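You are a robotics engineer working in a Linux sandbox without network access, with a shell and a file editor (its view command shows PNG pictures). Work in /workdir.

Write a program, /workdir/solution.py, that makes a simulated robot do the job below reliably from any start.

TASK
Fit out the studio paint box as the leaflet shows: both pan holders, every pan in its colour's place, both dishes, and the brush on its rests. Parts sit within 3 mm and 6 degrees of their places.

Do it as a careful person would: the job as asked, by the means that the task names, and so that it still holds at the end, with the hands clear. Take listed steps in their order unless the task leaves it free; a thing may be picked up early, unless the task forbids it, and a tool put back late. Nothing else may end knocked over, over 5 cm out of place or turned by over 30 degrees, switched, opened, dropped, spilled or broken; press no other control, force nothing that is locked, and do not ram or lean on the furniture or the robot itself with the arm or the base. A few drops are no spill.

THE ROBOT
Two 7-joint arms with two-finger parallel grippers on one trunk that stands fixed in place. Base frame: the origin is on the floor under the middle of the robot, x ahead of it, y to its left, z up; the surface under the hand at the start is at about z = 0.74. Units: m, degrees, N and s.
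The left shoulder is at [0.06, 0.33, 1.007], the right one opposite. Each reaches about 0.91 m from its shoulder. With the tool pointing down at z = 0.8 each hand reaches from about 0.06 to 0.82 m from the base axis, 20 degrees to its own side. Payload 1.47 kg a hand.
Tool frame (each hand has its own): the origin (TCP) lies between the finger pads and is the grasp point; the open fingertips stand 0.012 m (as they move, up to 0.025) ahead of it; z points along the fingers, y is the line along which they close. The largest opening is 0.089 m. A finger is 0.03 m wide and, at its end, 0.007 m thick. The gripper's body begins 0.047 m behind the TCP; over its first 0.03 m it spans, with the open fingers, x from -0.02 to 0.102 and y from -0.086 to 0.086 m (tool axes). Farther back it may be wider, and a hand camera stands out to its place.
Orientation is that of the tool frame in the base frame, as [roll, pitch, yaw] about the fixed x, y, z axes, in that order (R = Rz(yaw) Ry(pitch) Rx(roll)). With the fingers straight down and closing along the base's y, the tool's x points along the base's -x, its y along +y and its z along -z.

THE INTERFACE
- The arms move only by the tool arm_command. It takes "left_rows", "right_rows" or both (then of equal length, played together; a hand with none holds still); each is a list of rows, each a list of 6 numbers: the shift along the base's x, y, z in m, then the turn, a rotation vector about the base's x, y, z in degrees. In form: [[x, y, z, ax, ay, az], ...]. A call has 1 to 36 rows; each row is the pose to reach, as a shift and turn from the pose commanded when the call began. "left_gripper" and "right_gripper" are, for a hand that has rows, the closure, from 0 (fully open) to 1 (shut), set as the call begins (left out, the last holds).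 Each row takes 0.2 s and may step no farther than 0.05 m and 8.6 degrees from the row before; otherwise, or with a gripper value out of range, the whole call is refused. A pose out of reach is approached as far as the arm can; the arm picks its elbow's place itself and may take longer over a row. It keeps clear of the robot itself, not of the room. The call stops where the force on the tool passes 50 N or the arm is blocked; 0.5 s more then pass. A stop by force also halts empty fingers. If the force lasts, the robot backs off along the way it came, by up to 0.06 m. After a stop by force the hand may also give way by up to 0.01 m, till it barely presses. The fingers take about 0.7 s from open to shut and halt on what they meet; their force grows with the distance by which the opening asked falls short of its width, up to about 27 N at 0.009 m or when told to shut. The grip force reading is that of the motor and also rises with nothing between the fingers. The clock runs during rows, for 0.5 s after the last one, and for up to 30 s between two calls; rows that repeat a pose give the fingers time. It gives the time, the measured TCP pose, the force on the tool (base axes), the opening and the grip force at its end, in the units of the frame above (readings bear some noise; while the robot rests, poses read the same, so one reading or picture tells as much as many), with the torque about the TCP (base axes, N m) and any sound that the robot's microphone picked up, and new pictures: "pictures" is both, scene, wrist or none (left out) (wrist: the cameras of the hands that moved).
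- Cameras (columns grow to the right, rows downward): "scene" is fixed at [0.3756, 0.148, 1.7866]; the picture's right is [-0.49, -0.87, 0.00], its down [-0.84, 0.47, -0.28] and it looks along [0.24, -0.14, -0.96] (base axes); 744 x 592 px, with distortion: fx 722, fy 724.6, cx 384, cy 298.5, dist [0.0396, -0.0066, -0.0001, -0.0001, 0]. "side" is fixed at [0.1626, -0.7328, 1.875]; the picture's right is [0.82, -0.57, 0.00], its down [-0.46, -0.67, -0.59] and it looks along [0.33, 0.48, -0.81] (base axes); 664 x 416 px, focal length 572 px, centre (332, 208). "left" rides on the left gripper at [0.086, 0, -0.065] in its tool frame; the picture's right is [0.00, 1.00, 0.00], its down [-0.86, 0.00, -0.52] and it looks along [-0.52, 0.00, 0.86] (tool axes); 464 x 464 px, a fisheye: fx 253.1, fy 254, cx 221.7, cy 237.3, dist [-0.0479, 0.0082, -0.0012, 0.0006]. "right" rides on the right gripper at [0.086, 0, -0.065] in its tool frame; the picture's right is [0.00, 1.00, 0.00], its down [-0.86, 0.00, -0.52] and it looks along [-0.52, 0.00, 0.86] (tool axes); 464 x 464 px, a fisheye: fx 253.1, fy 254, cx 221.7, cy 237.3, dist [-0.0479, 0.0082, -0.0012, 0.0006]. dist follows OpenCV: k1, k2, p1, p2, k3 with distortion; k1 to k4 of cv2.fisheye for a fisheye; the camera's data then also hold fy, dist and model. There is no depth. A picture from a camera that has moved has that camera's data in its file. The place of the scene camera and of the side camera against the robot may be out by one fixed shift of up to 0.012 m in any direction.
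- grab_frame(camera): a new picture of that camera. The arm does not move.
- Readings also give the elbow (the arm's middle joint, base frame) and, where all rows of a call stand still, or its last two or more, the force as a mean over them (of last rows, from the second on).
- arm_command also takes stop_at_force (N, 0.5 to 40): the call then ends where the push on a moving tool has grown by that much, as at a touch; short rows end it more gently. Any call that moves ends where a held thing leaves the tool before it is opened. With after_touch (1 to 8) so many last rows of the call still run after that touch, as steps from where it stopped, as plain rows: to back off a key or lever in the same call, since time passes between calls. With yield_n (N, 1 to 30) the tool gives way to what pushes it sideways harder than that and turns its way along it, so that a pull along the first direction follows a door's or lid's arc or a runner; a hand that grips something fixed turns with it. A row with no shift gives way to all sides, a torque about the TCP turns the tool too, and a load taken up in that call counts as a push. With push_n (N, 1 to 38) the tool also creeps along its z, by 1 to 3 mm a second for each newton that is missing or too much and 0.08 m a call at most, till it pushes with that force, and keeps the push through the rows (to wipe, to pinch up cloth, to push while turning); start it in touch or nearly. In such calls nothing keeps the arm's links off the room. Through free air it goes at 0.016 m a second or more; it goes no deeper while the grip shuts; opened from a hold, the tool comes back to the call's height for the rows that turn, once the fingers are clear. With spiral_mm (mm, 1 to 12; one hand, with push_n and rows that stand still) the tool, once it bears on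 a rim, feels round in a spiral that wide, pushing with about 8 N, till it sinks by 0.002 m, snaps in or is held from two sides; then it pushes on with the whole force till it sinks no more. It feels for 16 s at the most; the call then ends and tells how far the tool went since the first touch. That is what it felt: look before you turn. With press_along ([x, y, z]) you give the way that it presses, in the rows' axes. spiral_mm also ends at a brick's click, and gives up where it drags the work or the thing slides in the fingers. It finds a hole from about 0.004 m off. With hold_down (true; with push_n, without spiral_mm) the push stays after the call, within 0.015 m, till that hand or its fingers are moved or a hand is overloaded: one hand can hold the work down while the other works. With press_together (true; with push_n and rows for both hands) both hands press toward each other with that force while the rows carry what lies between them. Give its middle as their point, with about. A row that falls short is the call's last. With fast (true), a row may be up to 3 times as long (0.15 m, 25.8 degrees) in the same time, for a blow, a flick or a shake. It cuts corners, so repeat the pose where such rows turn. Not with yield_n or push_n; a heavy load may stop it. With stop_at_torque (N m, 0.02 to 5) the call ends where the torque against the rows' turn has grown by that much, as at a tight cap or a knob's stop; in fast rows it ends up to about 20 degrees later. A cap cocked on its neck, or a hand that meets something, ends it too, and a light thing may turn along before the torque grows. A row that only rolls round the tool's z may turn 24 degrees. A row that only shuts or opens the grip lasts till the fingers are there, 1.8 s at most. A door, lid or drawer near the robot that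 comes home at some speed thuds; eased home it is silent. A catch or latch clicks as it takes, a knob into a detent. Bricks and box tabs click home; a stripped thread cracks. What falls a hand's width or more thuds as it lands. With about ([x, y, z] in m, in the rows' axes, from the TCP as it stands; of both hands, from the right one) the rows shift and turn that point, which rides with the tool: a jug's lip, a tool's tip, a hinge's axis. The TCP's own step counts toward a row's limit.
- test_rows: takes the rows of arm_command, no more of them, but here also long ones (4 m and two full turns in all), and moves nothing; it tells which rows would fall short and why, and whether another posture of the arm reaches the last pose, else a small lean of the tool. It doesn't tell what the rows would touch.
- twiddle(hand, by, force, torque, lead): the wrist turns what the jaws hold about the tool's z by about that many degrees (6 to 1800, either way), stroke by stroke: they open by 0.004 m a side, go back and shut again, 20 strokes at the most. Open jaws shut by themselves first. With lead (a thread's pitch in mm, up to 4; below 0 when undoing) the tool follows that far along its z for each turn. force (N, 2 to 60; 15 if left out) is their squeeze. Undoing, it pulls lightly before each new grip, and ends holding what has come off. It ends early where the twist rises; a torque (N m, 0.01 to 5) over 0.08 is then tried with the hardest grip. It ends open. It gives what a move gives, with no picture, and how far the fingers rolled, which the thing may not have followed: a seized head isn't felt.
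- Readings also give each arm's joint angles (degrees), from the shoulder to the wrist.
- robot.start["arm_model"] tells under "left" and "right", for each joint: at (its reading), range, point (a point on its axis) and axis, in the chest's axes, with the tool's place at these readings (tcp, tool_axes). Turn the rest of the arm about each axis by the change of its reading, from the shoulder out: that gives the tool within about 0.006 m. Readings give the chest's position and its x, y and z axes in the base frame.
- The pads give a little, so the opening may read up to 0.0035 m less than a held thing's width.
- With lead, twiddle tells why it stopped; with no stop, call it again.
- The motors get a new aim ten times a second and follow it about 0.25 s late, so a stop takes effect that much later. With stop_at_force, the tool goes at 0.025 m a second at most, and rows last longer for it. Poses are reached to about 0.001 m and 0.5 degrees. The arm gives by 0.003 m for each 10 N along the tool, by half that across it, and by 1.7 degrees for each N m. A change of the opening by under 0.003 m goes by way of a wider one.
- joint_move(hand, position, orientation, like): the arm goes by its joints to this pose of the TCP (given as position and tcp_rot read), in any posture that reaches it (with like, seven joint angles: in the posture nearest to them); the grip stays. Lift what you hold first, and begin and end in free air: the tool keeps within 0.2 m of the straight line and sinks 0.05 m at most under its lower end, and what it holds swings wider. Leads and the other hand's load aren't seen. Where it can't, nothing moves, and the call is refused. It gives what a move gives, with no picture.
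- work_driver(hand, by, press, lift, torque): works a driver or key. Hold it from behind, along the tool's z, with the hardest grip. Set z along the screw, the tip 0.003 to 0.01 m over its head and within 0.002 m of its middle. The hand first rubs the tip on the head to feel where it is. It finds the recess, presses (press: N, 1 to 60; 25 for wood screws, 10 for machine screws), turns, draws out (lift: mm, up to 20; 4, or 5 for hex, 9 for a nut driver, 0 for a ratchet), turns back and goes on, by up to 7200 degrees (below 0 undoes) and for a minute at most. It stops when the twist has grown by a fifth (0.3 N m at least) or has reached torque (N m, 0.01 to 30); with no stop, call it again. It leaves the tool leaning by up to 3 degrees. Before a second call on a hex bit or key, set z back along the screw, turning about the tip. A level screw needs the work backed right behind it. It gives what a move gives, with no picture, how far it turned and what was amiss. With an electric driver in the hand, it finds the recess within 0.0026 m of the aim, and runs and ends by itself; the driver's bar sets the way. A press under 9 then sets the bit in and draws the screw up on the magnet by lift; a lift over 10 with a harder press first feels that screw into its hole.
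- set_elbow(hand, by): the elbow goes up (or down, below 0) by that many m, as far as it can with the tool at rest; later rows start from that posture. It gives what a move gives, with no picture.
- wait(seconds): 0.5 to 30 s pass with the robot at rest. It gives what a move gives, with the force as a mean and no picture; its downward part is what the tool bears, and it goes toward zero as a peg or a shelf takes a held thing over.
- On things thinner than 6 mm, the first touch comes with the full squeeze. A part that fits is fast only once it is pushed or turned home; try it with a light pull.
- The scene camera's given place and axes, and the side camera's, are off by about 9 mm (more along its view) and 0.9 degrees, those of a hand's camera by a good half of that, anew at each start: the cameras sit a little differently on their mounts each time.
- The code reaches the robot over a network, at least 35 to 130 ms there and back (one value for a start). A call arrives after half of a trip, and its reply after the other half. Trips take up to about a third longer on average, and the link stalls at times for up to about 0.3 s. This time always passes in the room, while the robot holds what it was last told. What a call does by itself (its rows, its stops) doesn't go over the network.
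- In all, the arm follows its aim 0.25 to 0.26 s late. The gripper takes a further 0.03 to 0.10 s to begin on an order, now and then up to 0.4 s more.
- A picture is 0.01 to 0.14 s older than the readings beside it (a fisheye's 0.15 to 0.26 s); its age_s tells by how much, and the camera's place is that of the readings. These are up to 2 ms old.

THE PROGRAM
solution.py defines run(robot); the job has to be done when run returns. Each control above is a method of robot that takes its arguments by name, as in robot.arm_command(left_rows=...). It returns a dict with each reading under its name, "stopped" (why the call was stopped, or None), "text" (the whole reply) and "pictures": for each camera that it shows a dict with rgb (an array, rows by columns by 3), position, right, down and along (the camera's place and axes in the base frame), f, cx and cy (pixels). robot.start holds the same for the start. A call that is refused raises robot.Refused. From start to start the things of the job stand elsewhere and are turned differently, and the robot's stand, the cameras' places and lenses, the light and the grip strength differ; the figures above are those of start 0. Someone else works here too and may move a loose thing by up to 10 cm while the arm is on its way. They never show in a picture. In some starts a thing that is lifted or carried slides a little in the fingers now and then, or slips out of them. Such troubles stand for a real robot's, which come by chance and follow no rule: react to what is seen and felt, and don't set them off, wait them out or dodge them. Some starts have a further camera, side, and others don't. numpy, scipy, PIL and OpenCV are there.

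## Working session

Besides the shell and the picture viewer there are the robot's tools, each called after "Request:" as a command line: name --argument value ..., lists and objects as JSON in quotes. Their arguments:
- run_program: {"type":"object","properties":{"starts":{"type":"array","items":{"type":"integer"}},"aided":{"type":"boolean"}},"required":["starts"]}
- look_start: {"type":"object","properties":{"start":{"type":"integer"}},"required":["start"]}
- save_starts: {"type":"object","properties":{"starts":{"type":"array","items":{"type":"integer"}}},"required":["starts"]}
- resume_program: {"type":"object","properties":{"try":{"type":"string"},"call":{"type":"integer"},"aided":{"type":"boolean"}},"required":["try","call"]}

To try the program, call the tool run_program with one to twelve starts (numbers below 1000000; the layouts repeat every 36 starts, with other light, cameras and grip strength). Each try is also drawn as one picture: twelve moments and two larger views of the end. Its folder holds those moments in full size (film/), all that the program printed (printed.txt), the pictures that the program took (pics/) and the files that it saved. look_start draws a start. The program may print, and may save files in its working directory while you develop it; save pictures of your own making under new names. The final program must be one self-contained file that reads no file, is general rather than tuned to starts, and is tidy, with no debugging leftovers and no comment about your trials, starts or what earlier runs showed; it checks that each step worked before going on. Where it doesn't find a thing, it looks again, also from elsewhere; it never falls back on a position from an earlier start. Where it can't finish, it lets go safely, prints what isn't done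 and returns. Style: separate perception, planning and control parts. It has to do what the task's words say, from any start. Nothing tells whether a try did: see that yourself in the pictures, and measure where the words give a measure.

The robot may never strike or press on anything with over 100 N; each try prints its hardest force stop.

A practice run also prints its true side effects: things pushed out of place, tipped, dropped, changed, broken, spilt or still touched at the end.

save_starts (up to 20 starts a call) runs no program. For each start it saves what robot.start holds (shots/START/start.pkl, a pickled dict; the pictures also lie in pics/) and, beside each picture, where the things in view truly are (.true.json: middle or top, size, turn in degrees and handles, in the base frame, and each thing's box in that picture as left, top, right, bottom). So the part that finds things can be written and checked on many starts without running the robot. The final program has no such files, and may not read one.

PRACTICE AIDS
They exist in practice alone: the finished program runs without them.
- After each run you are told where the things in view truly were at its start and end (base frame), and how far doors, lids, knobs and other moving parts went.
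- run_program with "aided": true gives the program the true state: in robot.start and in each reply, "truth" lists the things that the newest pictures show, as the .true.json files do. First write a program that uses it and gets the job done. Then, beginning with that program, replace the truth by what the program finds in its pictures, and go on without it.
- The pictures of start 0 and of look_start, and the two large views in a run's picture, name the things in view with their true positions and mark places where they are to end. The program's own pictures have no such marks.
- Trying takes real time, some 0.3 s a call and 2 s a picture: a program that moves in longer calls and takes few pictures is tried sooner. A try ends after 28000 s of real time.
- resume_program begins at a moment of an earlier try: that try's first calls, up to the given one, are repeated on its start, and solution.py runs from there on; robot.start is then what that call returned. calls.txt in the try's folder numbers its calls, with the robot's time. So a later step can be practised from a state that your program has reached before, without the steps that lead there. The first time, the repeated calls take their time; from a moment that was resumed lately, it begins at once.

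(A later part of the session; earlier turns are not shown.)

Request:
run_program --starts '[1,2,3,5,9,13,14,21]'

```text
start 1: the program ran to its end; ended at 1251 s after 565 calls; force stops 0; side effects: none; picture: runs/011_start1/film.png
truly, at the start (base frame, m): studio paint box middle [0.462, 0.038, 0.755], turned 177.0 degrees; full pan holder middle [0.678, 0.312, 0.77], turned -90.0 degrees; yellow full pan middle [0.751, 0.086, 0.745], turned -17.0 degrees; orange full pan middle [0.612, 0.467, 0.745], turned 121.0 degrees; red full pan middle [0.388, 0.179, 0.745], turned -118.0 degrees; pink full pan middle [0.672, 0.172, 0.745], turned 33.0 degrees; purple full pan middle [0.745, 0.166, 0.745], turned 70.0 degrees; blue full pan middle [0.452, 0.478, 0.745], turned -152.0 degrees; green full pan middle [0.675, 0.06, 0.745], turned -69.0 degrees; half pan holder middle [0.74, 0.312, 0.77], turned -90.0 degrees; cream half pan middle [0.53, -0.229, 0.754], turned -57.0 degrees; gold half pan middle [0.676, -0.145, 0.754], turned 91.0 degrees; brown half pan middle [0.639, -0.32, 0.754], turned 155.0 degrees; green half pan middle [0.479, -0.14, 0.745], turned 11.0 degrees; teal half pan middle [0.687, -0.256, 0.754], turned 142.0 degrees; blue half pan middle [0.709, -0.315, 0.754], turned -44.0 degrees
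truly, at the end (base frame, m): studio paint box middle [0.462, 0.037, 0.755], turned 176.0 degrees; full pan holder middle [0.458, -0.019, 0.765], turned -4.0 degrees; yellow full pan middle [0.277, 0.031, 0.745], turned -3.0 degrees; orange full pan middle [0.511, -0.023, 0.763], turned -4.0 degrees; red full pan middle [0.485, -0.021, 0.763], turned -4.0 degrees; pink full pan middle [0.459, -0.019, 0.763], turned -4.0 degrees; purple full pan middle [0.432, -0.017, 0.763], turned -4.0 degrees; blue full pan middle [0.406, -0.015, 0.763], turned 176.0 degrees; green full pan middle [0.38, -0.014, 0.763], turned -4.0 degrees; half pan holder middle [0.462, 0.032, 0.765], turned -4.0 degrees; cream half pan middle [0.53, -0.229, 0.754], turned -57.0 degrees; gold half pan middle [0.676, -0.145, 0.754], turned 91.0 degrees; brown half pan middle [0.639, -0.32, 0.754], turned 155.0 degrees; green half pan middle [0.479, -0.14, 0.745], turned 11.0 degrees; teal half pan middle [0.687, -0.256, 0.754], turned 142.0 degrees; blue half pan middle [0.709, -0.315, 0.754], turned -44.0 degrees
Setback: no way was found to fill: full pan 1.
Setback: the left hand stopped short: out of reach.
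Setback: no way was found to fill: full pan 1, full pan 4.
Setback: the left hand stopped short: out of reach.
Setback: no way was found to fill: full pan 1, full pan 4.
Not done: full pan 1, full pan 4, half pan 1, half pan 2, half pan 3, half pan 4, half pan 5, half pan 6, half pan 7, half pan 8, dish 1, dish 2, brush
calls 566 real 1576s cpu 211s

start 2: the program ran to its end; ended at 1087 s after 410 calls; force stops 0; side effects: none; picture: runs/011_start2/film.png
truly, at the start (base frame, m): studio paint box middle [0.522, -0.073, 0.755], turned -174.0 degrees; full pan holder middle [0.678, 0.162, 0.77], turned -90.0 degrees; yellow full pan middle [0.726, -0.078, 0.745], turned 170.0 degrees; orange full pan middle [0.603, 0.112, 0.754], turned -95.0 degrees; red full pan middle [0.533, 0.373, 0.745], turned -35.0 degrees; pink full pan middle [0.589, 0.347, 0.745], turned 42.0 degrees; purple full pan middle [0.531, 0.243, 0.754], turned 162.0 degrees; blue full pan middle [0.8, 0.201, 0.745], turned -174.0 degrees; green full pan middle [0.383, 0.108, 0.745], turned -27.0 degrees; half pan holder middle [0.74, 0.162, 0.77], turned -90.0 degrees; cream half pan middle [0.557, -0.36, 0.754], turned -90.0 degrees; gold half pan middle [0.708, -0.222, 0.745], turned -44.0 degrees; brown half pan middle [0.408, -0.233, 0.745], turned 104.0 degrees; green half pan middle [0.701, -0.13, 0.745], turned 153.0 degrees; teal half pan middle [0.527, -0.195, 0.745], turned 147.0 degrees; blue half pan middle [0.642, -0.231, 0.745], turned -79.0 degrees
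truly, at the end (base frame, m): studio paint box middle [0.521, -0.068, 0.755], turned -175.0 degrees; full pan holder middle [0.526, -0.124, 0.765], turned 5.0 degrees; yellow full pan middle [0.605, -0.118, 0.763], turned -175.0 degrees; orange full pan middle [0.578, -0.12, 0.763], turned -175.0 degrees; red full pan middle [0.552, -0.122, 0.763], turned 5.0 degrees; pink full pan middle [0.526, -0.124, 0.763], turned 5.0 degrees; purple full pan middle [0.5, -0.126, 0.763], turned -176.0 degrees; blue full pan middle [0.473, -0.128, 0.763], turned -175.0 degrees; green full pan middle [0.447, -0.13, 0.763], turned -175.0 degrees; half pan holder middle [0.521, -0.073, 0.765], turned 5.0 degrees; cream half pan middle [0.602, -0.067, 0.763], turned 5.0 degrees; gold half pan middle [0.579, -0.068, 0.763], turned 5.0 degrees; brown half pan middle [0.556, -0.07, 0.763], turned -175.0 degrees; green half pan middle [0.533, -0.072, 0.763], turned -175.0 degrees; teal half pan middle [0.51, -0.074, 0.763], turned -175.0 degrees; blue half pan middle [0.486, -0.076, 0.763], turned 5.0 degrees
Setback: the left hand stopped short: stopped in row 14 (left hand): the held thing left the tool; the commanded pose is now the measured one.
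Setback: the fingers do not hold the half pan as they should.
Setback: no way was found to fill: half pan 6.
Setback: the left hand stopped short: out of reach.
Setback: no way was found to fill: half pan 1, half pan 6.
Not done: half pan 1, half pan 6
calls 411 real 1408s cpu 159s

start 3: the program ran to its end; ended at 1423 s after 679 calls; force stops 0; side effects: none; picture: runs/011_start3/film.png
truly, at the start (base frame, m): studio paint box middle [0.57, 0.0, 0.755], turned -90.0 degrees; full pan holder middle [0.678, 0.262, 0.77], turned -90.0 degrees; yellow full pan middle [0.624, 0.368, 0.754], turned -23.0 degrees; orange full pan middle [0.61, 0.132, 0.749], turned 95.0 degrees; red full pan middle [0.398, 0.198, 0.745], turned 177.0 degrees; pink full pan middle [0.345, 0.362, 0.745], turned -9.0 degrees; purple full pan middle [0.719, 0.105, 0.745], turned 91.0 degrees; blue full pan middle [0.397, 0.273, 0.745], turned 32.0 degrees; green full pan middle [0.64, 0.319, 0.754], turned -167.0 degrees; half pan holder middle [0.74, 0.262, 0.77], turned -90.0 degrees; cream half pan middle [0.692, -0.04, 0.745], turned -148.0 degrees; gold half pan middle [0.44, -0.167, 0.745], turned -87.0 degrees; brown half pan middle [0.745, -0.025, 0.745], turned 115.0 degrees; green half pan middle [0.835, -0.309, 0.745], turned -114.0 degrees; teal half pan middle [0.735, -0.17, 0.754], turned 158.0 degrees; blue half pan middle [0.499, -0.369, 0.745], turned 73.0 degrees
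truly, at the end (base frame, m): studio paint box middle [0.567, 0.0, 0.755], turned -90.0 degrees; full pan holder middle [0.623, 0.0, 0.765], turned -90.0 degrees; yellow full pan middle [0.622, 0.079, 0.763], turned -90.0 degrees; orange full pan middle [0.622, 0.053, 0.763], turned 90.0 degrees; red full pan middle [0.622, 0.03, 0.765], turned 90.0 degrees; pink full pan middle [0.622, 0.0, 0.763], turned -90.0 degrees; purple full pan middle [0.623, -0.026, 0.763], turned 90.0 degrees; blue full pan middle [0.623, -0.053, 0.763], turned -90.0 degrees; green full pan middle [0.623, -0.079, 0.763], turned 90.0 degrees; half pan holder middle [0.572, 0.0, 0.765], turned -90.0 degrees; cream half pan middle [0.692, -0.04, 0.745], turned -148.0 degrees; gold half pan middle [0.44, -0.167, 0.745], turned -87.0 degrees; brown half pan middle [0.745, -0.025, 0.745], turned 115.0 degrees; green half pan middle [0.835, -0.309, 0.745], turned -114.0 degrees; teal half pan middle [0.735, -0.17, 0.754], turned 158.0 degrees; blue half pan middle [0.499, -0.369, 0.745], turned 73.0 degrees
Setback: no way was found to fill: full pan 3.
Setback: the right hand stopped short: out of reach.
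Setback: no way was found to fill: full pan 3.
Setback: the right hand stopped short: out of reach.
Setback: no way was found to fill: full pan 1, full pan 3.
Not done: full pan 1, full pan 3, half pan 1, half pan 2, half pan 3, half pan 4, half pan 5, half pan 6, half pan 7, half pan 8, dish 1, dish 2, brush
calls 680 real 1787s cpu 206s

start 5: the program ran to its end; ended at 3620 s after 1326 calls; force stops 0; side effects: none; picture: runs/011_start5/film.png
truly, at the start (base frame, m): studio paint box middle [0.53, 0.032, 0.755], turned -7.0 degrees; full pan holder middle [0.678, 0.262, 0.77], turned -90.0 degrees; yellow full pan middle [0.39, 0.3, 0.745], turned -25.0 degrees; orange full pan middle [0.723, 0.096, 0.745], turned -105.0 degrees; red full pan middle [0.837, 0.333, 0.745], turned -1.0 degrees; pink full pan middle [0.562, 0.161, 0.754], turned 146.0 degrees; purple full pan middle [0.41, 0.165, 0.745], turned -169.0 degrees; blue full pan middle [0.634, 0.241, 0.754], turned -103.0 degrees; green full pan middle [0.615, 0.204, 0.754], turned 85.0 degrees; half pan holder middle [0.74, 0.262, 0.77], turned -90.0 degrees; cream half pan middle [0.658, -0.101, 0.745], turned -164.0 degrees; gold half pan middle [0.697, -0.326, 0.754], turned -108.0 degrees; brown half pan middle [0.672, -0.291, 0.754], turned -160.0 degrees; green half pan middle [0.722, -0.415, 0.745], turned 35.0 degrees; teal half pan middle [0.538, -0.237, 0.754], turned 171.0 degrees; blue half pan middle [0.489, -0.21, 0.745], turned 66.0 degrees
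truly, at the end (base frame, m): studio paint box middle [0.53, 0.033, 0.755], turned -7.0 degrees; full pan holder middle [0.537, 0.088, 0.765], turned -7.0 degrees; yellow full pan middle [0.458, 0.098, 0.763], turned -7.0 degrees; orange full pan middle [0.485, 0.095, 0.763], turned 173.0 degrees; red full pan middle [0.511, 0.091, 0.763], turned -7.0 degrees; pink full pan middle [0.537, 0.088, 0.763], turned 174.0 degrees; purple full pan middle [0.564, 0.085, 0.763], turned 173.0 degrees; blue full pan middle [0.589, 0.082, 0.763], turned -7.0 degrees; green full pan middle [0.616, 0.078, 0.763], turned 173.0 degrees; half pan holder middle [0.531, 0.038, 0.765], turned -7.0 degrees; cream half pan middle [0.45, 0.047, 0.763], turned 173.0 degrees; gold half pan middle [0.474, 0.045, 0.763], turned -7.0 degrees; brown half pan middle [0.496, 0.042, 0.763], turned 173.0 degrees; green half pan middle [0.52, 0.039, 0.763], turned -7.0 degrees; teal half pan middle [0.543, 0.037, 0.763], turned 173.0 degrees; blue half pan middle [0.566, 0.033, 0.763], turned -6.0 degrees
Setback: the right hand stopped short: stopped in row 14 (right hand): the held thing left the tool; the commanded pose is now the measured one.
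Setback: no way was found to fill: half pan 2.
Setback: the left hand stopped short: out of reach.
Setback: no way was found to fill: half pan 2.
Setback: the right hand stopped short: out of reach.
Not done: half pan 2, brush
calls 1327 real 4512s cpu 531s

start 9: the program ran to its end; ended at 954 s after 487 calls; force stops 0; side effects: none; picture: runs/011_start9/film.png
truly, at the start (base frame, m): studio paint box middle [0.505, -0.059, 0.755], turned 167.0 degrees; full pan holder middle [0.678, 0.212, 0.77], turned -90.0 degrees; yellow full pan middle [0.388, 0.234, 0.745], turned -47.0 degrees; red full pan middle [0.836, 0.225, 0.745], turned 121.0 degrees; pink full pan middle [0.521, 0.129, 0.752], turned 91.0 degrees; purple full pan middle [0.642, 0.389, 0.745], turned 161.0 degrees; blue full pan middle [0.475, 0.31, 0.745], turned 110.0 degrees; green full pan middle [0.735, -0.075, 0.745], turned -1.0 degrees; half pan holder middle [0.743, 0.212, 0.77], turned -91.0 degrees; cream half pan middle [0.727, -0.155, 0.745], turned 61.0 degrees; gold half pan middle [0.64, -0.438, 0.745], turned 92.0 degrees; brown half pan middle [0.668, -0.002, 0.745], turned -25.0 degrees; green half pan middle [0.601, -0.254, 0.754], turned 162.0 degrees; teal half pan middle [0.726, -0.441, 0.749], turned 166.0 degrees; blue half pan middle [0.421, -0.357, 0.745], turned -106.0 degrees; grey half pan middle [0.765, -0.389, 0.745], turned 9.0 degrees
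truly, at the end (base frame, m): studio paint box middle [0.505, -0.06, 0.755], turned 167.0 degrees; full pan holder middle [0.492, -0.114, 0.765], turned -13.0 degrees; yellow full pan middle [0.569, -0.133, 0.763], turned -13.0 degrees; orange full pan middle [0.544, -0.127, 0.763], turned -13.0 degrees; red full pan middle [0.512, -0.119, 0.766], turned -13.0 degrees; pink full pan middle [0.521, 0.129, 0.752], turned 91.0 degrees; purple full pan middle [0.466, -0.108, 0.763], turned -13.0 degrees; blue full pan middle [0.475, 0.31, 0.745], turned 110.0 degrees; green full pan middle [0.735, -0.075, 0.745], turned -1.0 degrees; half pan holder middle [0.504, -0.064, 0.765], turned 167.0 degrees; cream half pan middle [0.727, -0.155, 0.745], turned 61.0 degrees; gold half pan middle [0.64, -0.438, 0.745], turned 92.0 degrees; brown half pan middle [0.668, -0.002, 0.745], turned -25.0 degrees; green half pan middle [0.601, -0.254, 0.754], turned 162.0 degrees; teal half pan middle [0.726, -0.441, 0.749], turned 166.0 degrees; blue half pan middle [0.421, -0.357, 0.745], turned -106.0 degrees
Setback: the fingers do not hold the full pan as they should.
Setback: the left hand stopped short: out of reach.
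Stopped: the left hand stopped short: out of reach.
Not done: full pan 3, full pan 4, full pan 5, full pan 6, full pan 7, half pan 1, half pan 2, half pan 3, half pan 4, half pan 5, half pan 6, half pan 7, half pan 8, dish 1, dish 2, brush
calls 488 real 1224s cpu 77s

start 13: the program ran to its end; ended at 348 s after 133 calls; force stops 0; side effects: none; picture: runs/011_start13/film.png
truly, at the start (base frame, m): studio paint box middle [0.53, -0.041, 0.755], turned 89.0 degrees; full pan holder middle [0.728, 0.212, 0.77], turned -90.0 degrees; yellow full pan middle [0.864, 0.303, 0.745], turned -98.0 degrees; orange full pan middle [0.668, -0.063, 0.745], turned 167.0 degrees; red full pan middle [0.461, 0.362, 0.745], turned 159.0 degrees; pink full pan middle [0.686, -0.113, 0.745], turned 37.0 degrees; purple full pan middle [0.584, 0.395, 0.745], turned 152.0 degrees; blue full pan middle [0.454, 0.164, 0.745], turned 111.0 degrees; green full pan middle [0.52, 0.178, 0.745], turned 115.0 degrees; half pan holder middle [0.79, 0.212, 0.77], turned -90.0 degrees; cream half pan middle [0.528, -0.335, 0.745], turned 28.0 degrees; gold half pan middle [0.677, -0.188, 0.745], turned -89.0 degrees; brown half pan middle [0.714, -0.389, 0.754], turned -67.0 degrees; green half pan middle [0.446, -0.328, 0.745], turned 8.0 degrees; teal half pan middle [0.601, -0.291, 0.754], turned -116.0 degrees; blue half pan middle [0.672, -0.252, 0.754], turned -106.0 degrees
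truly, at the end (base frame, m): studio paint box middle [0.53, -0.041, 0.755], turned 89.0 degrees; full pan holder middle [0.474, -0.041, 0.765], turned -91.0 degrees; yellow full pan middle [0.864, 0.303, 0.745], turned -98.0 degrees; orange full pan middle [0.668, -0.063, 0.745], turned 167.0 degrees; red full pan middle [0.461, 0.362, 0.745], turned 159.0 degrees; pink full pan middle [0.686, -0.113, 0.745], turned 37.0 degrees; purple full pan middle [0.584, 0.395, 0.745], turned 152.0 degrees; blue full pan middle [0.454, 0.164, 0.745], turned 111.0 degrees; green full pan middle [0.52, 0.178, 0.745], turned 115.0 degrees; half pan holder middle [0.821, 0.212, 0.753], turned -91.0 degrees; cream half pan middle [0.528, -0.335, 0.745], turned 28.0 degrees; gold half pan middle [0.677, -0.188, 0.745], turned -89.0 degrees; brown half pan middle [0.714, -0.389, 0.754], turned -67.0 degrees; green half pan middle [0.446, -0.328, 0.745], turned 8.0 degrees; teal half pan middle [0.601, -0.291, 0.754], turned -116.0 degrees; blue half pan middle [0.672, -0.252, 0.754], turned -106.0 degrees
Setback: the fingers do not hold the half pan holder as they should.
Setback: the left hand stopped short: out of reach.
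Setback: no way was found to fill: half pan holder.
Setback: the left hand stopped short: out of reach.
Setback: no way was found to fill: half pan holder.
Not done: half pan holder, full pan 1, full pan 2, full pan 3, full pan 4, full pan 5, full pan 6, full pan 7, half pan 1, half pan 2, half pan 3, half pan 4, half pan 5, half pan 6, half pan 7, half pan 8, dish 1, dish 2, brush
calls 134 real 496s cpu 52s

start 14: the program ran to its end; ended at 569 s after 192 calls; force stops 0; side effects: none; picture: runs/011_start14/film.png
truly, at the start (base frame, m): studio paint box middle [0.646, -0.033, 0.755], turned 11.0 degrees; full pan holder middle [0.728, 0.212, 0.77], turned -90.0 degrees; yellow full pan middle [0.732, 0.369, 0.745], turned -95.0 degrees; orange full pan middle [0.759, 0.174, 0.754], turned -163.0 degrees; red full pan middle [0.542, 0.382, 0.745], turned 156.0 degrees; pink full pan middle [0.86, 0.216, 0.745], turned -100.0 degrees; purple full pan middle [0.683, 0.236, 0.754], turned -47.0 degrees; blue full pan middle [0.479, 0.299, 0.745], turned 9.0 degrees; green full pan middle [0.428, 0.101, 0.745], turned 11.0 degrees; half pan holder middle [0.79, 0.212, 0.77], turned -90.0 degrees; cream half pan middle [0.535, -0.454, 0.745], turned 58.0 degrees; gold half pan middle [0.5, -0.313, 0.745], turned 2.0 degrees; brown half pan middle [0.654, -0.314, 0.754], turned -142.0 degrees; green half pan middle [0.526, -0.41, 0.745], turned 15.0 degrees; teal half pan middle [0.735, -0.409, 0.754], turned -152.0 degrees; blue half pan middle [0.601, -0.166, 0.745], turned 100.0 degrees
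truly, at the end (base frame, m): studio paint box middle [0.646, -0.032, 0.755], turned 11.0 degrees; full pan holder middle [0.635, 0.023, 0.765], turned 11.0 degrees; yellow full pan middle [0.732, 0.369, 0.745], turned -95.0 degrees; orange full pan middle [0.759, 0.174, 0.754], turned -163.0 degrees; red full pan middle [0.542, 0.382, 0.745], turned 156.0 degrees; pink full pan middle [0.86, 0.216, 0.745], turned -100.0 degrees; purple full pan middle [0.683, 0.236, 0.754], turned -47.0 degrees; blue full pan middle [0.479, 0.299, 0.745], turned 9.0 degrees; green full pan middle [0.428, 0.101, 0.745], turned 11.0 degrees; half pan holder middle [0.821, 0.211, 0.753], turned -91.0 degrees; cream half pan middle [0.535, -0.454, 0.745], turned 58.0 degrees; gold half pan middle [0.5, -0.313, 0.745], turned 2.0 degrees; brown half pan middle [0.654, -0.314, 0.754], turned -142.0 degrees; green half pan middle [0.526, -0.41, 0.745], turned 15.0 degrees; teal half pan middle [0.735, -0.409, 0.754], turned -152.0 degrees; blue half pan middle [0.601, -0.166, 0.745], turned 100.0 degrees
Setback: the fingers do not hold the half pan holder as they should.
Setback: no way was found to fill: half pan holder.
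Setback: the left hand stopped short: out of reach.
Setback: no way was found to fill: half pan holder.
Setback: the left hand stopped short: out of reach.
Not done: half pan holder, full pan 1, full pan 2, full pan 3, full pan 4, full pan 5, full pan 6, full pan 7, half pan 1, half pan 2, half pan 3, half pan 4, half pan 5, half pan 6, half pan 7, half pan 8, dish 1, dish 2, brush
calls 193 real 833s cpu 184s

start 21: the program ran to its end; ended at 1335 s after 572 calls; force stops 0; side effects: none; picture: runs/011_start21/film.png
truly, at the start (base frame, m): studio paint box middle [0.57, 0.0, 0.755], turned -90.0 degrees; full pan holder middle [0.678, 0.262, 0.77], turned -90.0 degrees; yellow full pan middle [0.461, 0.345, 0.745], turned 66.0 degrees; orange full pan middle [0.859, 0.246, 0.745], turned 88.0 degrees; red full pan middle [0.471, 0.246, 0.745], turned 71.0 degrees; pink full pan middle [0.583, 0.363, 0.754], turned -36.0 degrees; purple full pan middle [0.811, 0.27, 0.745], turned 149.0 degrees; blue full pan middle [0.706, 0.139, 0.751], turned 161.0 degrees; green full pan middle [0.641, 0.392, 0.749], turned -90.0 degrees; half pan holder middle [0.74, 0.262, 0.77], turned -90.0 degrees; cream half pan middle [0.588, -0.405, 0.745], turned -84.0 degrees; gold half pan middle [0.476, -0.379, 0.745], turned 143.0 degrees; brown half pan middle [0.71, 0.052, 0.745], turned 57.0 degrees; green half pan middle [0.345, -0.284, 0.745], turned 121.0 degrees; teal half pan middle [0.732, -0.124, 0.745], turned 143.0 degrees; blue half pan middle [0.649, -0.201, 0.754], turned -149.0 degrees
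truly, at the end (base frame, m): studio paint box middle [0.568, 0.0, 0.755], turned -90.0 degrees; full pan holder middle [0.624, -0.001, 0.765], turned -90.0 degrees; yellow full pan middle [0.624, 0.079, 0.763], turned -90.0 degrees; orange full pan middle [0.624, 0.053, 0.763], turned -90.0 degrees; red full pan middle [0.624, 0.026, 0.763], turned 89.0 degrees; pink full pan middle [0.624, 0.0, 0.763], turned -91.0 degrees; purple full pan middle [0.624, -0.027, 0.763], turned 89.0 degrees; blue full pan middle [0.623, -0.053, 0.763], turned 90.0 degrees; green full pan middle [0.624, -0.08, 0.763], turned 89.0 degrees; half pan holder middle [0.573, 0.0, 0.765], turned -90.0 degrees; cream half pan middle [0.574, 0.081, 0.763], turned 90.0 degrees; gold half pan middle [0.574, 0.058, 0.763], turned -90.0 degrees; brown half pan middle [0.574, 0.035, 0.763], turned -90.0 degrees; green half pan middle [0.574, 0.012, 0.763], turned -90.0 degrees; teal half pan middle [0.573, -0.011, 0.763], turned -90.0 degrees; blue half pan middle [0.573, -0.035, 0.763], turned -90.0 degrees
Setback: the full pan is not where it was seen.
Setback: the fingers do not hold the half pan as they should.
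The paint box is fitted out.
calls 573 real 1569s cpu 106s
```

```bash
cd /workdir
cat runs/011_start21/log.txt | cut -c1-170 | grep -v '^[0-9]* \(track\|tint\|paint\|held\)' | sed -n 1,200p
```

```text
34 box box [0.0 0.1 0.0|0.0 0.0 0.0] 0.97
34 scene 
   half pan holder <half pan holder 740.0,262.4,762.9 y90 l0 q0.68>
   full pan holder <full pan holder 678.1,262.3,762.6 y90 l0 q0.67>
   brush <brush 732.1,-262.2,759.2 y-90 l0 q0.87>
   dish 1 <dish 822.2,-330.0,750.5 y-1 l0 q0.66>
   dish 2 <dish 711.0,-386.9,756.8 y7 l18 q0.58>
   half pan 8 <half pan 845.2,-259.7,744.1 y18 l0 q0.92>
   half pan 6 <half pan 649.3,-201.2,753.1 y31 l0 q0.86>
   half pan 3 <half pan 710.3,51.4,744.1 y58 l0 q0.82>
   half pan 1 <half pan 587.6,-405.3,744.1 y95 l0 q0.81>
   full pan 7 <full pan 641.0,391.9,748.6 y90 l90 q0.79>
   full pan 4 <full pan 582.7,363.2,753.1 y143 l0 q0.72>
   full pan 1 <full pan 461.7,345.9,744.1 y66 l0 q0.69>
   full pan 5 <full pan 811.5,270.2,744.1 y146 l0 q0.67>
   half pan 5 <half pan 732.3,-125.1,744.1 y144 l0 q0.67>
   full pan 2 <full pan 859.7,246.3,744.1 y88 l0 q0.63>
   full pan 3 <full pan 470.9,246.4,744.1 y71 l0 q0.61>
   half pan 4 <half pan 345.2,-283.5,744.1 y116 l0 q0.60>
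   full pan 6 <full pan 705.1,139.1,750.0 y164 l26 q0.59>
   half pan 7 <half pan 646.0,-154.6,753.1 y69 l0 q0.50>
   half pan 2 <half pan 477.0,-379.4,744.1 y142 l0 q0.48>
   - <cradle 732.1,-262.2,748.2 y-90 l0 q1.00>
   - <mat 640.3,262.7,743.6 y-0 l0 q0.72>
   - <mat 640.3,-262.5,743.6 y-0 l0 q0.82>
   - <box 570.0,0.3,757.1 y-90 l0 q0.95>
   - <leaflet 780.0,-0.6,739.1 y-90 l0 q1.00>
   missing [] clutter 170
37 again <full pan holder 678.1,262.3,762.6 y90 l0 q0.67> <full pan holder 677.8,262.0,762.9 y90 l0 q0.75>
37 carry left <full pan holder 677.8,262.0,762.9 y90 l0 q0.75> -> full pan holder w38/52 lean0 cost0.10 tip[0. 0. 0.]
43 insert 0 0 [1.1 1.7 -4.7|0.0 0.0 -0.2]
45 insert 0 0 [0.3 0.3 -5.0|-0.0 -0.0 0.2]
47 insert 0.80 0 [1.0 -0.2 -4.3|-0.1 0.1 -0.2]
49 insert -0.80 0 [-1.2 -0.2 -4.6|0.1 -0.3 0.3]
51 insert 0 0.70 [-0.3 0.7 -4.1|-0.1 0.1 -0.2]
53 insert 0 -0.70 [0.5 -0.8 -4.8|-0.1 -0.0 0.3]
55 insert 1.60 0 [1.2 0.6 -3.8|0.3 0.2 -0.1]
57 insert -1.60 0 [-1.1 0.5 -3.8|-0.2 -0.5 -0.0]
59 insert 1 1 [0.4 0.5 -4.2|0.0 0.2 -0.0]
61 insert -1 -1 [-0.6 -1.8 -4.6|-0.0 0.1 0.1]
63 insert 1 -1 [1.6 -1.0 -5.1|0.3 -0.2 -0.0]
65 insert -1 1 [-1.6 1.3 -4.6|-0.5 0.0 -0.0]
67 insert 2.60 0 [2.5 -0.4 -4.7|0.3 -0.0 -0.0]
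69 insert -2.60 0 [-1.8 0.5 -4.4|-0.1 -0.0 0.1]
71 insert 3.70 0 [4.6 -0.0 -4.4|-0.1 0.1 -0.0]
73 insert -3.70 0 [-4.4 -0.6 -4.5|-0.1 -0.0 0.1]
78 confirm full pan holder False 3 [-4.2 -0.1 2.4|0.3 1.1 -0.1] 0.87
78 again <full pan holder 626.7,4.7,761.6 y90 l0 q0.75> <full pan holder 625.9,4.8,759.3 y90 l0 q0.76>
78 carry left <full pan holder 625.9,4.8,759.3 y90 l0 q0.76> -> full pan holder w38/52 lean0 cost0.10 tip[0. 0. 0.]
84 insert 0 0 [1.1 -1.0 -5.3|0.1 0.4 0.3]
86 insert 0 0 [-0.8 0.5 -2.1|-0.0 -0.3 -0.1]
88 insert 0.80 0 [0.3 0.4 -4.2|0.0 0.1 -0.2]
90 insert -0.80 0 [-1.1 -0.2 -4.5|0.0 0.1 -0.2]
92 insert 0 0.70 [0.4 0.6 -4.3|-0.0 0.1 0.3]
94 insert 0 -0.70 [-0.2 -0.6 -4.1|0.2 -0.0 -0.2]
96 insert 1.60 0 [1.0 -0.7 -4.3|-0.2 -0.0 -0.1]
98 insert -1.60 0 [-1.3 0.6 -4.0|-0.2 -0.1 -0.1]
100 insert 1 1 [1.2 0.6 -4.2|0.3 0.1 0.3]
102 insert -1 -1 [-0.1 -1.4 -4.1|-0.1 0.0 -0.2]
104 insert 1 -1 [0.7 -0.9 -4.0|0.0 -0.0 -0.2]
106 insert -1 1 [-1.2 1.1 -4.2|-0.0 -0.0 0.3]
108 insert 2.60 0 [2.2 -0.4 -4.1|0.0 -0.0 -0.2]
110 insert -2.60 0 [-1.8 0.1 -4.0|-0.0 -0.0 0.3]
112 insert 3.70 0 [3.4 -0.2 -4.2|0.0 -0.0 -0.2]
114 insert -3.70 0 [-4.3 0.1 -2.8|-0.0 -0.5 -0.1]
119 confirm full pan holder False 3 [-3.6 -0.4 3.1|0.3 0.9 0.0] 0.81
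119 again <full pan holder 625.0,5.1,759.9 y90 l1 q0.76> <full pan holder 624.7,4.4,760.1 y90 l0 q0.77>
119 carry left <full pan holder 624.7,4.4,760.1 y90 l0 q0.77> -> full pan holder w38/52 lean0 cost0.10 tip[0. 0. 0.]
125 insert 0 0 [0.3 0.1 -2.7|-0.1 0.1 0.0]
127 insert 0 0 [-0.1 -0.4 -2.5|-0.1 0.1 -0.1]
129 insert 0.80 0 [0.6 0.2 -3.0|0.2 -0.2 -0.1]
131 insert -0.80 0 [-1.0 0.2 -3.1|-0.1 0.1 -0.1]
133 insert 0 0.70 [0.6 0.5 -5.7|0.1 0.5 0.1]
135 insert 0 -0.70 [-0.2 -0.8 -6.3|-0.0 -0.4 0.2]
137 insert 1.60 0 [3.0 -0.4 -6.5|0.0 0.1 -0.2]
139 insert -1.60 0 [-2.0 0.9 -6.6|0.1 -0.0 -0.2]
141 insert 1 1 [0.7 0.5 -6.4|-0.0 0.0 0.2]
143 insert -1 -1 [-1.4 -2.2 -6.0|0.0 0.2 -0.2]
145 insert 1 -1 [1.3 -0.8 -6.2|-0.1 -0.0 0.2]
147 insert -1 1 [-0.7 1.9 -5.7|0.2 0.2 -0.3]
149 insert 2.60 0 [2.8 -0.3 -5.7|-0.2 0.1 0.2]
151 insert -2.60 0 [-2.4 -0.2 -2.7|0.1 -0.6 -0.2]
153 insert 3.70 0 [4.0 -0.1 -4.2|-0.0 0.8 0.0]
155 insert -3.70 0 [-3.9 0.4 -5.6|-0.1 -0.3 -0.1]
160 confirm full pan holder False 3 [-3.7 -0.3 2.6|-0.2 1.0 -0.0] 0.91
160 again <full pan holder 624.1,4.7,762.7 y90 l0 q0.77> <full pan holder 624.2,4.4,759.8 y90 l0 q0.77>
160 carry left <full pan holder 624.2,4.4,759.8 y90 l0 q0.77> -> full pan holder w38/52 lean0 cost0.10 tip[0. 0. 0.]
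166 insert 0 0 [0.2 -0.3 -2.3|0.1 0.2 -0.2]
168 insert 0 0 [0.4 0.5 -2.0|-0.3 -0.1 0.1]
170 insert 0.80 0 [0.7 -0.4 -4.8|0.1 0.5 0.1]
172 insert -0.80 0 [-0.7 -0.1 -3.0|0.0 -0.5 0.0]
174 insert 0 0.70 [1.4 0.7 -4.3|0.1 0.2 -0.1]
176 insert 0 -0.70 [-1.2 -0.4 -4.8|-0.3 0.0 -0.1]
178 insert 1.60 0 [1.8 -0.5 -4.7|0.4 -0.0 -0.1]
180 insert -1.60 0 [-1.6 -0.6 -4.5|0.1 -0.1 -0.1]
182 insert 1 1 [0.9 2.0 -4.5|-0.2 0.1 -0.1]
184 insert -1 -1 [-0.1 -1.2 -4.7|0.2 -0.1 -0.1]
186 insert 1 -1 [0.8 -0.8 -4.6|-0.1 0.1 -0.1]
188 insert -1 1 [-1.5 0.6 -4.0|0.0 -0.1 -0.2]
190 insert 2.60 0 [3.4 -0.6 -4.6|-0.0 0.1 0.3]
192 insert -2.60 0 [-3.3 0.5 -4.2|0.0 0.0 -0.2]
194 insert 3.70 0 [4.8 0.2 -4.4|0.0 0.2 -0.1]
196 insert -3.70 0 [-4.3 -0.6 -4.7|-0.0 0.0 0.0]
201 confirm full pan holder False 3 [-3.8 0.5 4.7|0.9 -0.3 -0.1] 0.80
201 again <full pan holder 625.0,4.6,761.7 y90 l0 q0.77> <full pan holder 624.9,3.9,761.7 y90 l0 q0.78>
201 carry left <full pan holder 624.9,3.9,761.7 y90 l0 q0.78> -> full pan holder w38/52 lean0 cost0.10 tip[0. 0. 0.]
207 insert 0 0 [-0.3 -1.1 -4.7|0.1 -0.0 -0.1]
209 insert 0 0 [0.7 0.2 -4.6|-0.1 -0.0 0.2]
211 insert 0.80 0 [1.4 0.3 -4.4|-0.1 -0.0 0.2]
213 insert -0.80 0 [-0.5 -0.0 -1.3|-0.1 -0.1 -0.3]
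215 confirm full pan holder True 1 [-0.4 -0.3 0.0|0.0 0.0 0.2] 0.96
218 again <half pan holder 740.0,262.4,762.9 y90 l0 q0.68> <half pan holder 739.8,262.2,763.0 y90 l0 q0.73>
218 carry left <half pan holder 739.8,262.2,763.0 y90 l0 q0.73> -> half pan holder w27/41 lean0 cost0.10 tip[-0.  0.  0.]
224 insert 0 0 [1.1 -0.6 -5.0|-0.0 0.0 0.1]
226 insert 0 0 [-0.4 0.3 -4.7|0.0 -0.1 -0.0]
228 insert 0.80 0 [0.4 0.3 -1.4|-0.0 -0.1 0.1]
230 confirm half pan holder True 1 [0.1 -0.2 0.0|0.0 0.0 -0.2] 0.93
249 box box [-0.1 -0.1 0.0|0.0 0.0 0.0] 0.71
249 confirm full pan holder True 5 [0.2 -0.3 0.4|-0.6 -0.1 0.2] 0.96
249 confirm half pan holder True 5 [0.4 -0.4 0.5|-1.6 -0.2 -0.1] 0.94
249 scene 
   brush <brush 732.0,-261.0,760.1 y-90 l0 q0.88>
   dish 1 <dish 821.3,-329.6,750.9 y-3 l0 q0.69>
   dish 2 <dish 711.0,-386.3,756.8 y9 l20 q0.69>
   half pan 8 <half pan 844.9,-259.5,744.1 y21 l0 q0.89>
   half pan 6 <half pan 648.8,-200.9,753.1 y28 l0 q0.84>
   half pan 1 <half pan 587.7,-405.1,744.1 y96 l0 q0.81>
   half pan 3 <half pan 709.6,51.3,744.1 y57 l0 q0.80>
   full pan 7 <full pan 640.6,391.7,748.6 y89 l90 q0.73>
   full pan 1 <full pan 461.7,346.0,744.1 y66 l0 q0.69>
   full pan 5 <full pan 811.5,270.5,744.1 y148 l0 q0.68>
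   half pan 5 <half pan 732.3,-124.3,744.1 y139 l0 q0.68>
   full pan 4 <full pan 582.1,363.1,753.1 y144 l0 q0.67>
   half pan 4 <half pan 345.4,-283.9,744.1 y120 l0 q0.66>
   full pan 3 <full pan 470.9,245.7,744.1 y70 l0 q0.65>
   full pan 2 <full pan 859.8,246.2,744.1 y88 l0 q0.63>
   full pan 6 <full pan 705.4,139.3,750.3 y163 l29 q0.61>
   half pan 2 <half pan 476.4,-379.8,744.1 y142 l0 q0.59>
   half pan 7 <half pan 645.9,-154.5,753.1 y68 l0 q0.51>
   - <cradle 732.0,-261.0,749.1 y-90 l0 q1.00>
   - <strip 191.8,-677.3,730.5 y0 l23 q0.51>
   - <strip 711.0,322.5,753.6 y90 l0 q0.83>
   - <mat 640.2,-261.9,743.6 y-0 l0 q0.89>
   - <mat 640.1,262.6,743.6 y-0 l0 q0.88>
   - <box 568.0,0.2,757.1 y-90 l0 q0.95>
   - <leaflet 780.0,-0.6,739.1 y-90 l0 q1.00>
   missing [] clutter 172
249 carry left <full pan 461.7,346.0,744.1 y66 l0 q0.69> -> full pan 1 w30/44 lean0 cost0.10 tip[ 0. -0.  0.]
256 insert 0 0 [0.0 0.3 -0.0|-0.1 -0.1 0.3]
258 confirm full pan 1 True 1 [-0.1 -0.2 0.0|0.0 0.0 0.5] 0.51
258 carry left <full pan 859.8,246.2,744.1 y88 l0 q0.63> -> aside[400.0 0.0 749.0|11.8 -11.8 -89.7] w19/39 lean30 cost7.04 tip[-0.   0.   4.5]
270 again <full pan 400.2,-0.1,747.3 y-90 l15 q0.63> <full pan 393.5,-2.0,744.1 y95 l0 q0.59>
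270 carry left <full pan 393.5,-2.0,744.1 y95 l0 q0.59> -> full pan 2 w30/44 lean0 cost0.11 tip[-3.  0.  0.]
276 insert 0 0 [0.1 0.3 -0.7|0.2 0.0 0.0]
278 confirm full pan 2 True 1 [-0.2 -0.1 0.0|0.0 0.0 0.7] 0.51
278 carry left <full pan 470.9,245.7,744.1 y70 l0 q0.65> -> full pan 3 w30/44 lean0 cost0.11 tip[-3.  0.  0.]
284 insert 0 0 [-1.4 -0.7 -3.9|-0.2 0.1 -0.2]
286 insert 0 0 [0.6 0.3 0.1|0.0 -0.1 0.2]
288 confirm full pan 3 True 1 [0.1 -0.7 0.0|0.0 0.0 -0.1] 0.55
288 carry left <full pan 582.1,363.1,753.1 y144 l0 q0.67> -> full pan 4 w30/44 lean0 cost0.11 tip[-3.  0.  0.]
294 insert 0 0 [-0.1 0.6 0.2|0.2 0.2 -0.2]
296 confirm full pan 4 True 1 [0.4 -0.6 0.0|0.0 0.0 -0.1] 0.42
296 carry left <full pan 811.5,270.5,744.1 y148 l0 q0.68> -> aside[400.0 0.0 747.6|11.7 -11.8 89.1] w30/44 lean24 cost1.05 tip[-3.   0.   1.5]
307 again <full pan 400.0,0.1,746.1 y89 l15 q0.68> <full pan 399.8,0.1,744.1 y89 l0 q0.58>
307 carry left <full pan 399.8,0.1,744.1 y89 l0 q0.58> -> full pan 5 w30/44 lean0 cost0.12 tip[-3.  0.  0.]
313 insert 0 0 [0.1 -0.2 -0.3|0.1 -0.2 0.2]
315 confirm full pan 5 True 1 [-0.2 -0.1 0.0|0.0 0.0 -0.9] 0.56
318 again <full pan 705.4,139.3,750.3 y163 l29 q0.61> <full pan 705.2,139.2,750.8 y-19 l27 q0.62>
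318 carry left <full pan 705.2,139.2,750.8 y-19 l27 q0.62> -> aside[400.0 0.0 747.6|11.8 11.7 -89.9] w30/44 lean25 cost0.95 tip[-6.  -0.   1.5]
319 PRINT Setback: the full pan is not where it was seen.
339 box box [0.1 -0.2 0.0|0.0 0.0 -0.0] 0.76
339 confirm full pan holder True 5 [-0.4 -0.7 0.9|-1.1 0.1 0.1] 0.83
339 confirm half pan holder True 5 [0.4 -0.5 0.7|-1.5 -0.2 -0.1] 0.93
339 confirm full pan 1 True 5 [0.8 -0.5 1.1|-1.2 -0.5 1.0] 0.82
339 confirm full pan 2 True 5 [0.6 -0.2 1.0|-2.1 -2.1 0.3] 0.77
339 confirm full pan 3 True 5 [0.2 -0.3 1.1|-1.9 -1.1 0.1] 0.74
339 confirm full pan 4 True 5 [-0.1 0.4 1.0|-2.0 -0.7 0.1] 0.78
339 confirm full pan 5 True 5 [-0.5 -0.0 0.9|-1.3 3.7 0.2] 0.65
339 scene 
   brush <brush 731.9,-261.2,760.5 y-90 l0 q0.88>
   dish 2 <dish 711.2,-386.5,756.3 y11 l19 q0.69>
   dish 1 <dish 821.5,-329.6,750.4 y3 l0 q0.66>
   half pan 8 <half pan 844.4,-259.1,744.1 y14 l0 q0.92>
   half pan 6 <half pan 649.2,-200.4,753.1 y33 l0 q0.86>
   half pan 1 <half pan 587.9,-405.1,744.1 y95 l0 q0.81>
   half pan 3 <half pan 709.5,51.5,744.1 y56 l0 q0.81>
   full pan 7 <full pan 641.0,391.7,748.6 y90 l90 q0.75>
   half pan 5 <half pan 732.5,-124.1,744.1 y145 l0 q0.67>
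   half pan 4 <half pan 345.3,-284.0,744.1 y121 l0 q0.65>
   full pan 6 <full pan 705.1,139.2,750.9 y165 l30 q0.62>
   half pan 2 <half pan 476.7,-379.7,744.1 y140 l0 q0.55>
   half pan 7 <half pan 646.1,-154.2,753.1 y63 l0 q0.54>
   - <cradle 731.9,-261.2,749.5 y-90 l0 q1.00>
   - <strip 711.0,322.3,754.3 y90 l0 q0.83>
   - <strip 202.4,-596.6,738.2 y3 l30 q0.50>
   - <mat 640.5,-261.9,743.6 y-0 l0 q0.93>
   - <mat 640.4,262.2,743.6 y-0 l0 q0.88>
   - <box 568.1,0.0,757.1 y-90 l0 q0.95>
   - <leaflet 780.0,-0.6,739.1 y-90 l0 q1.00>
   missing [] clutter 172
```

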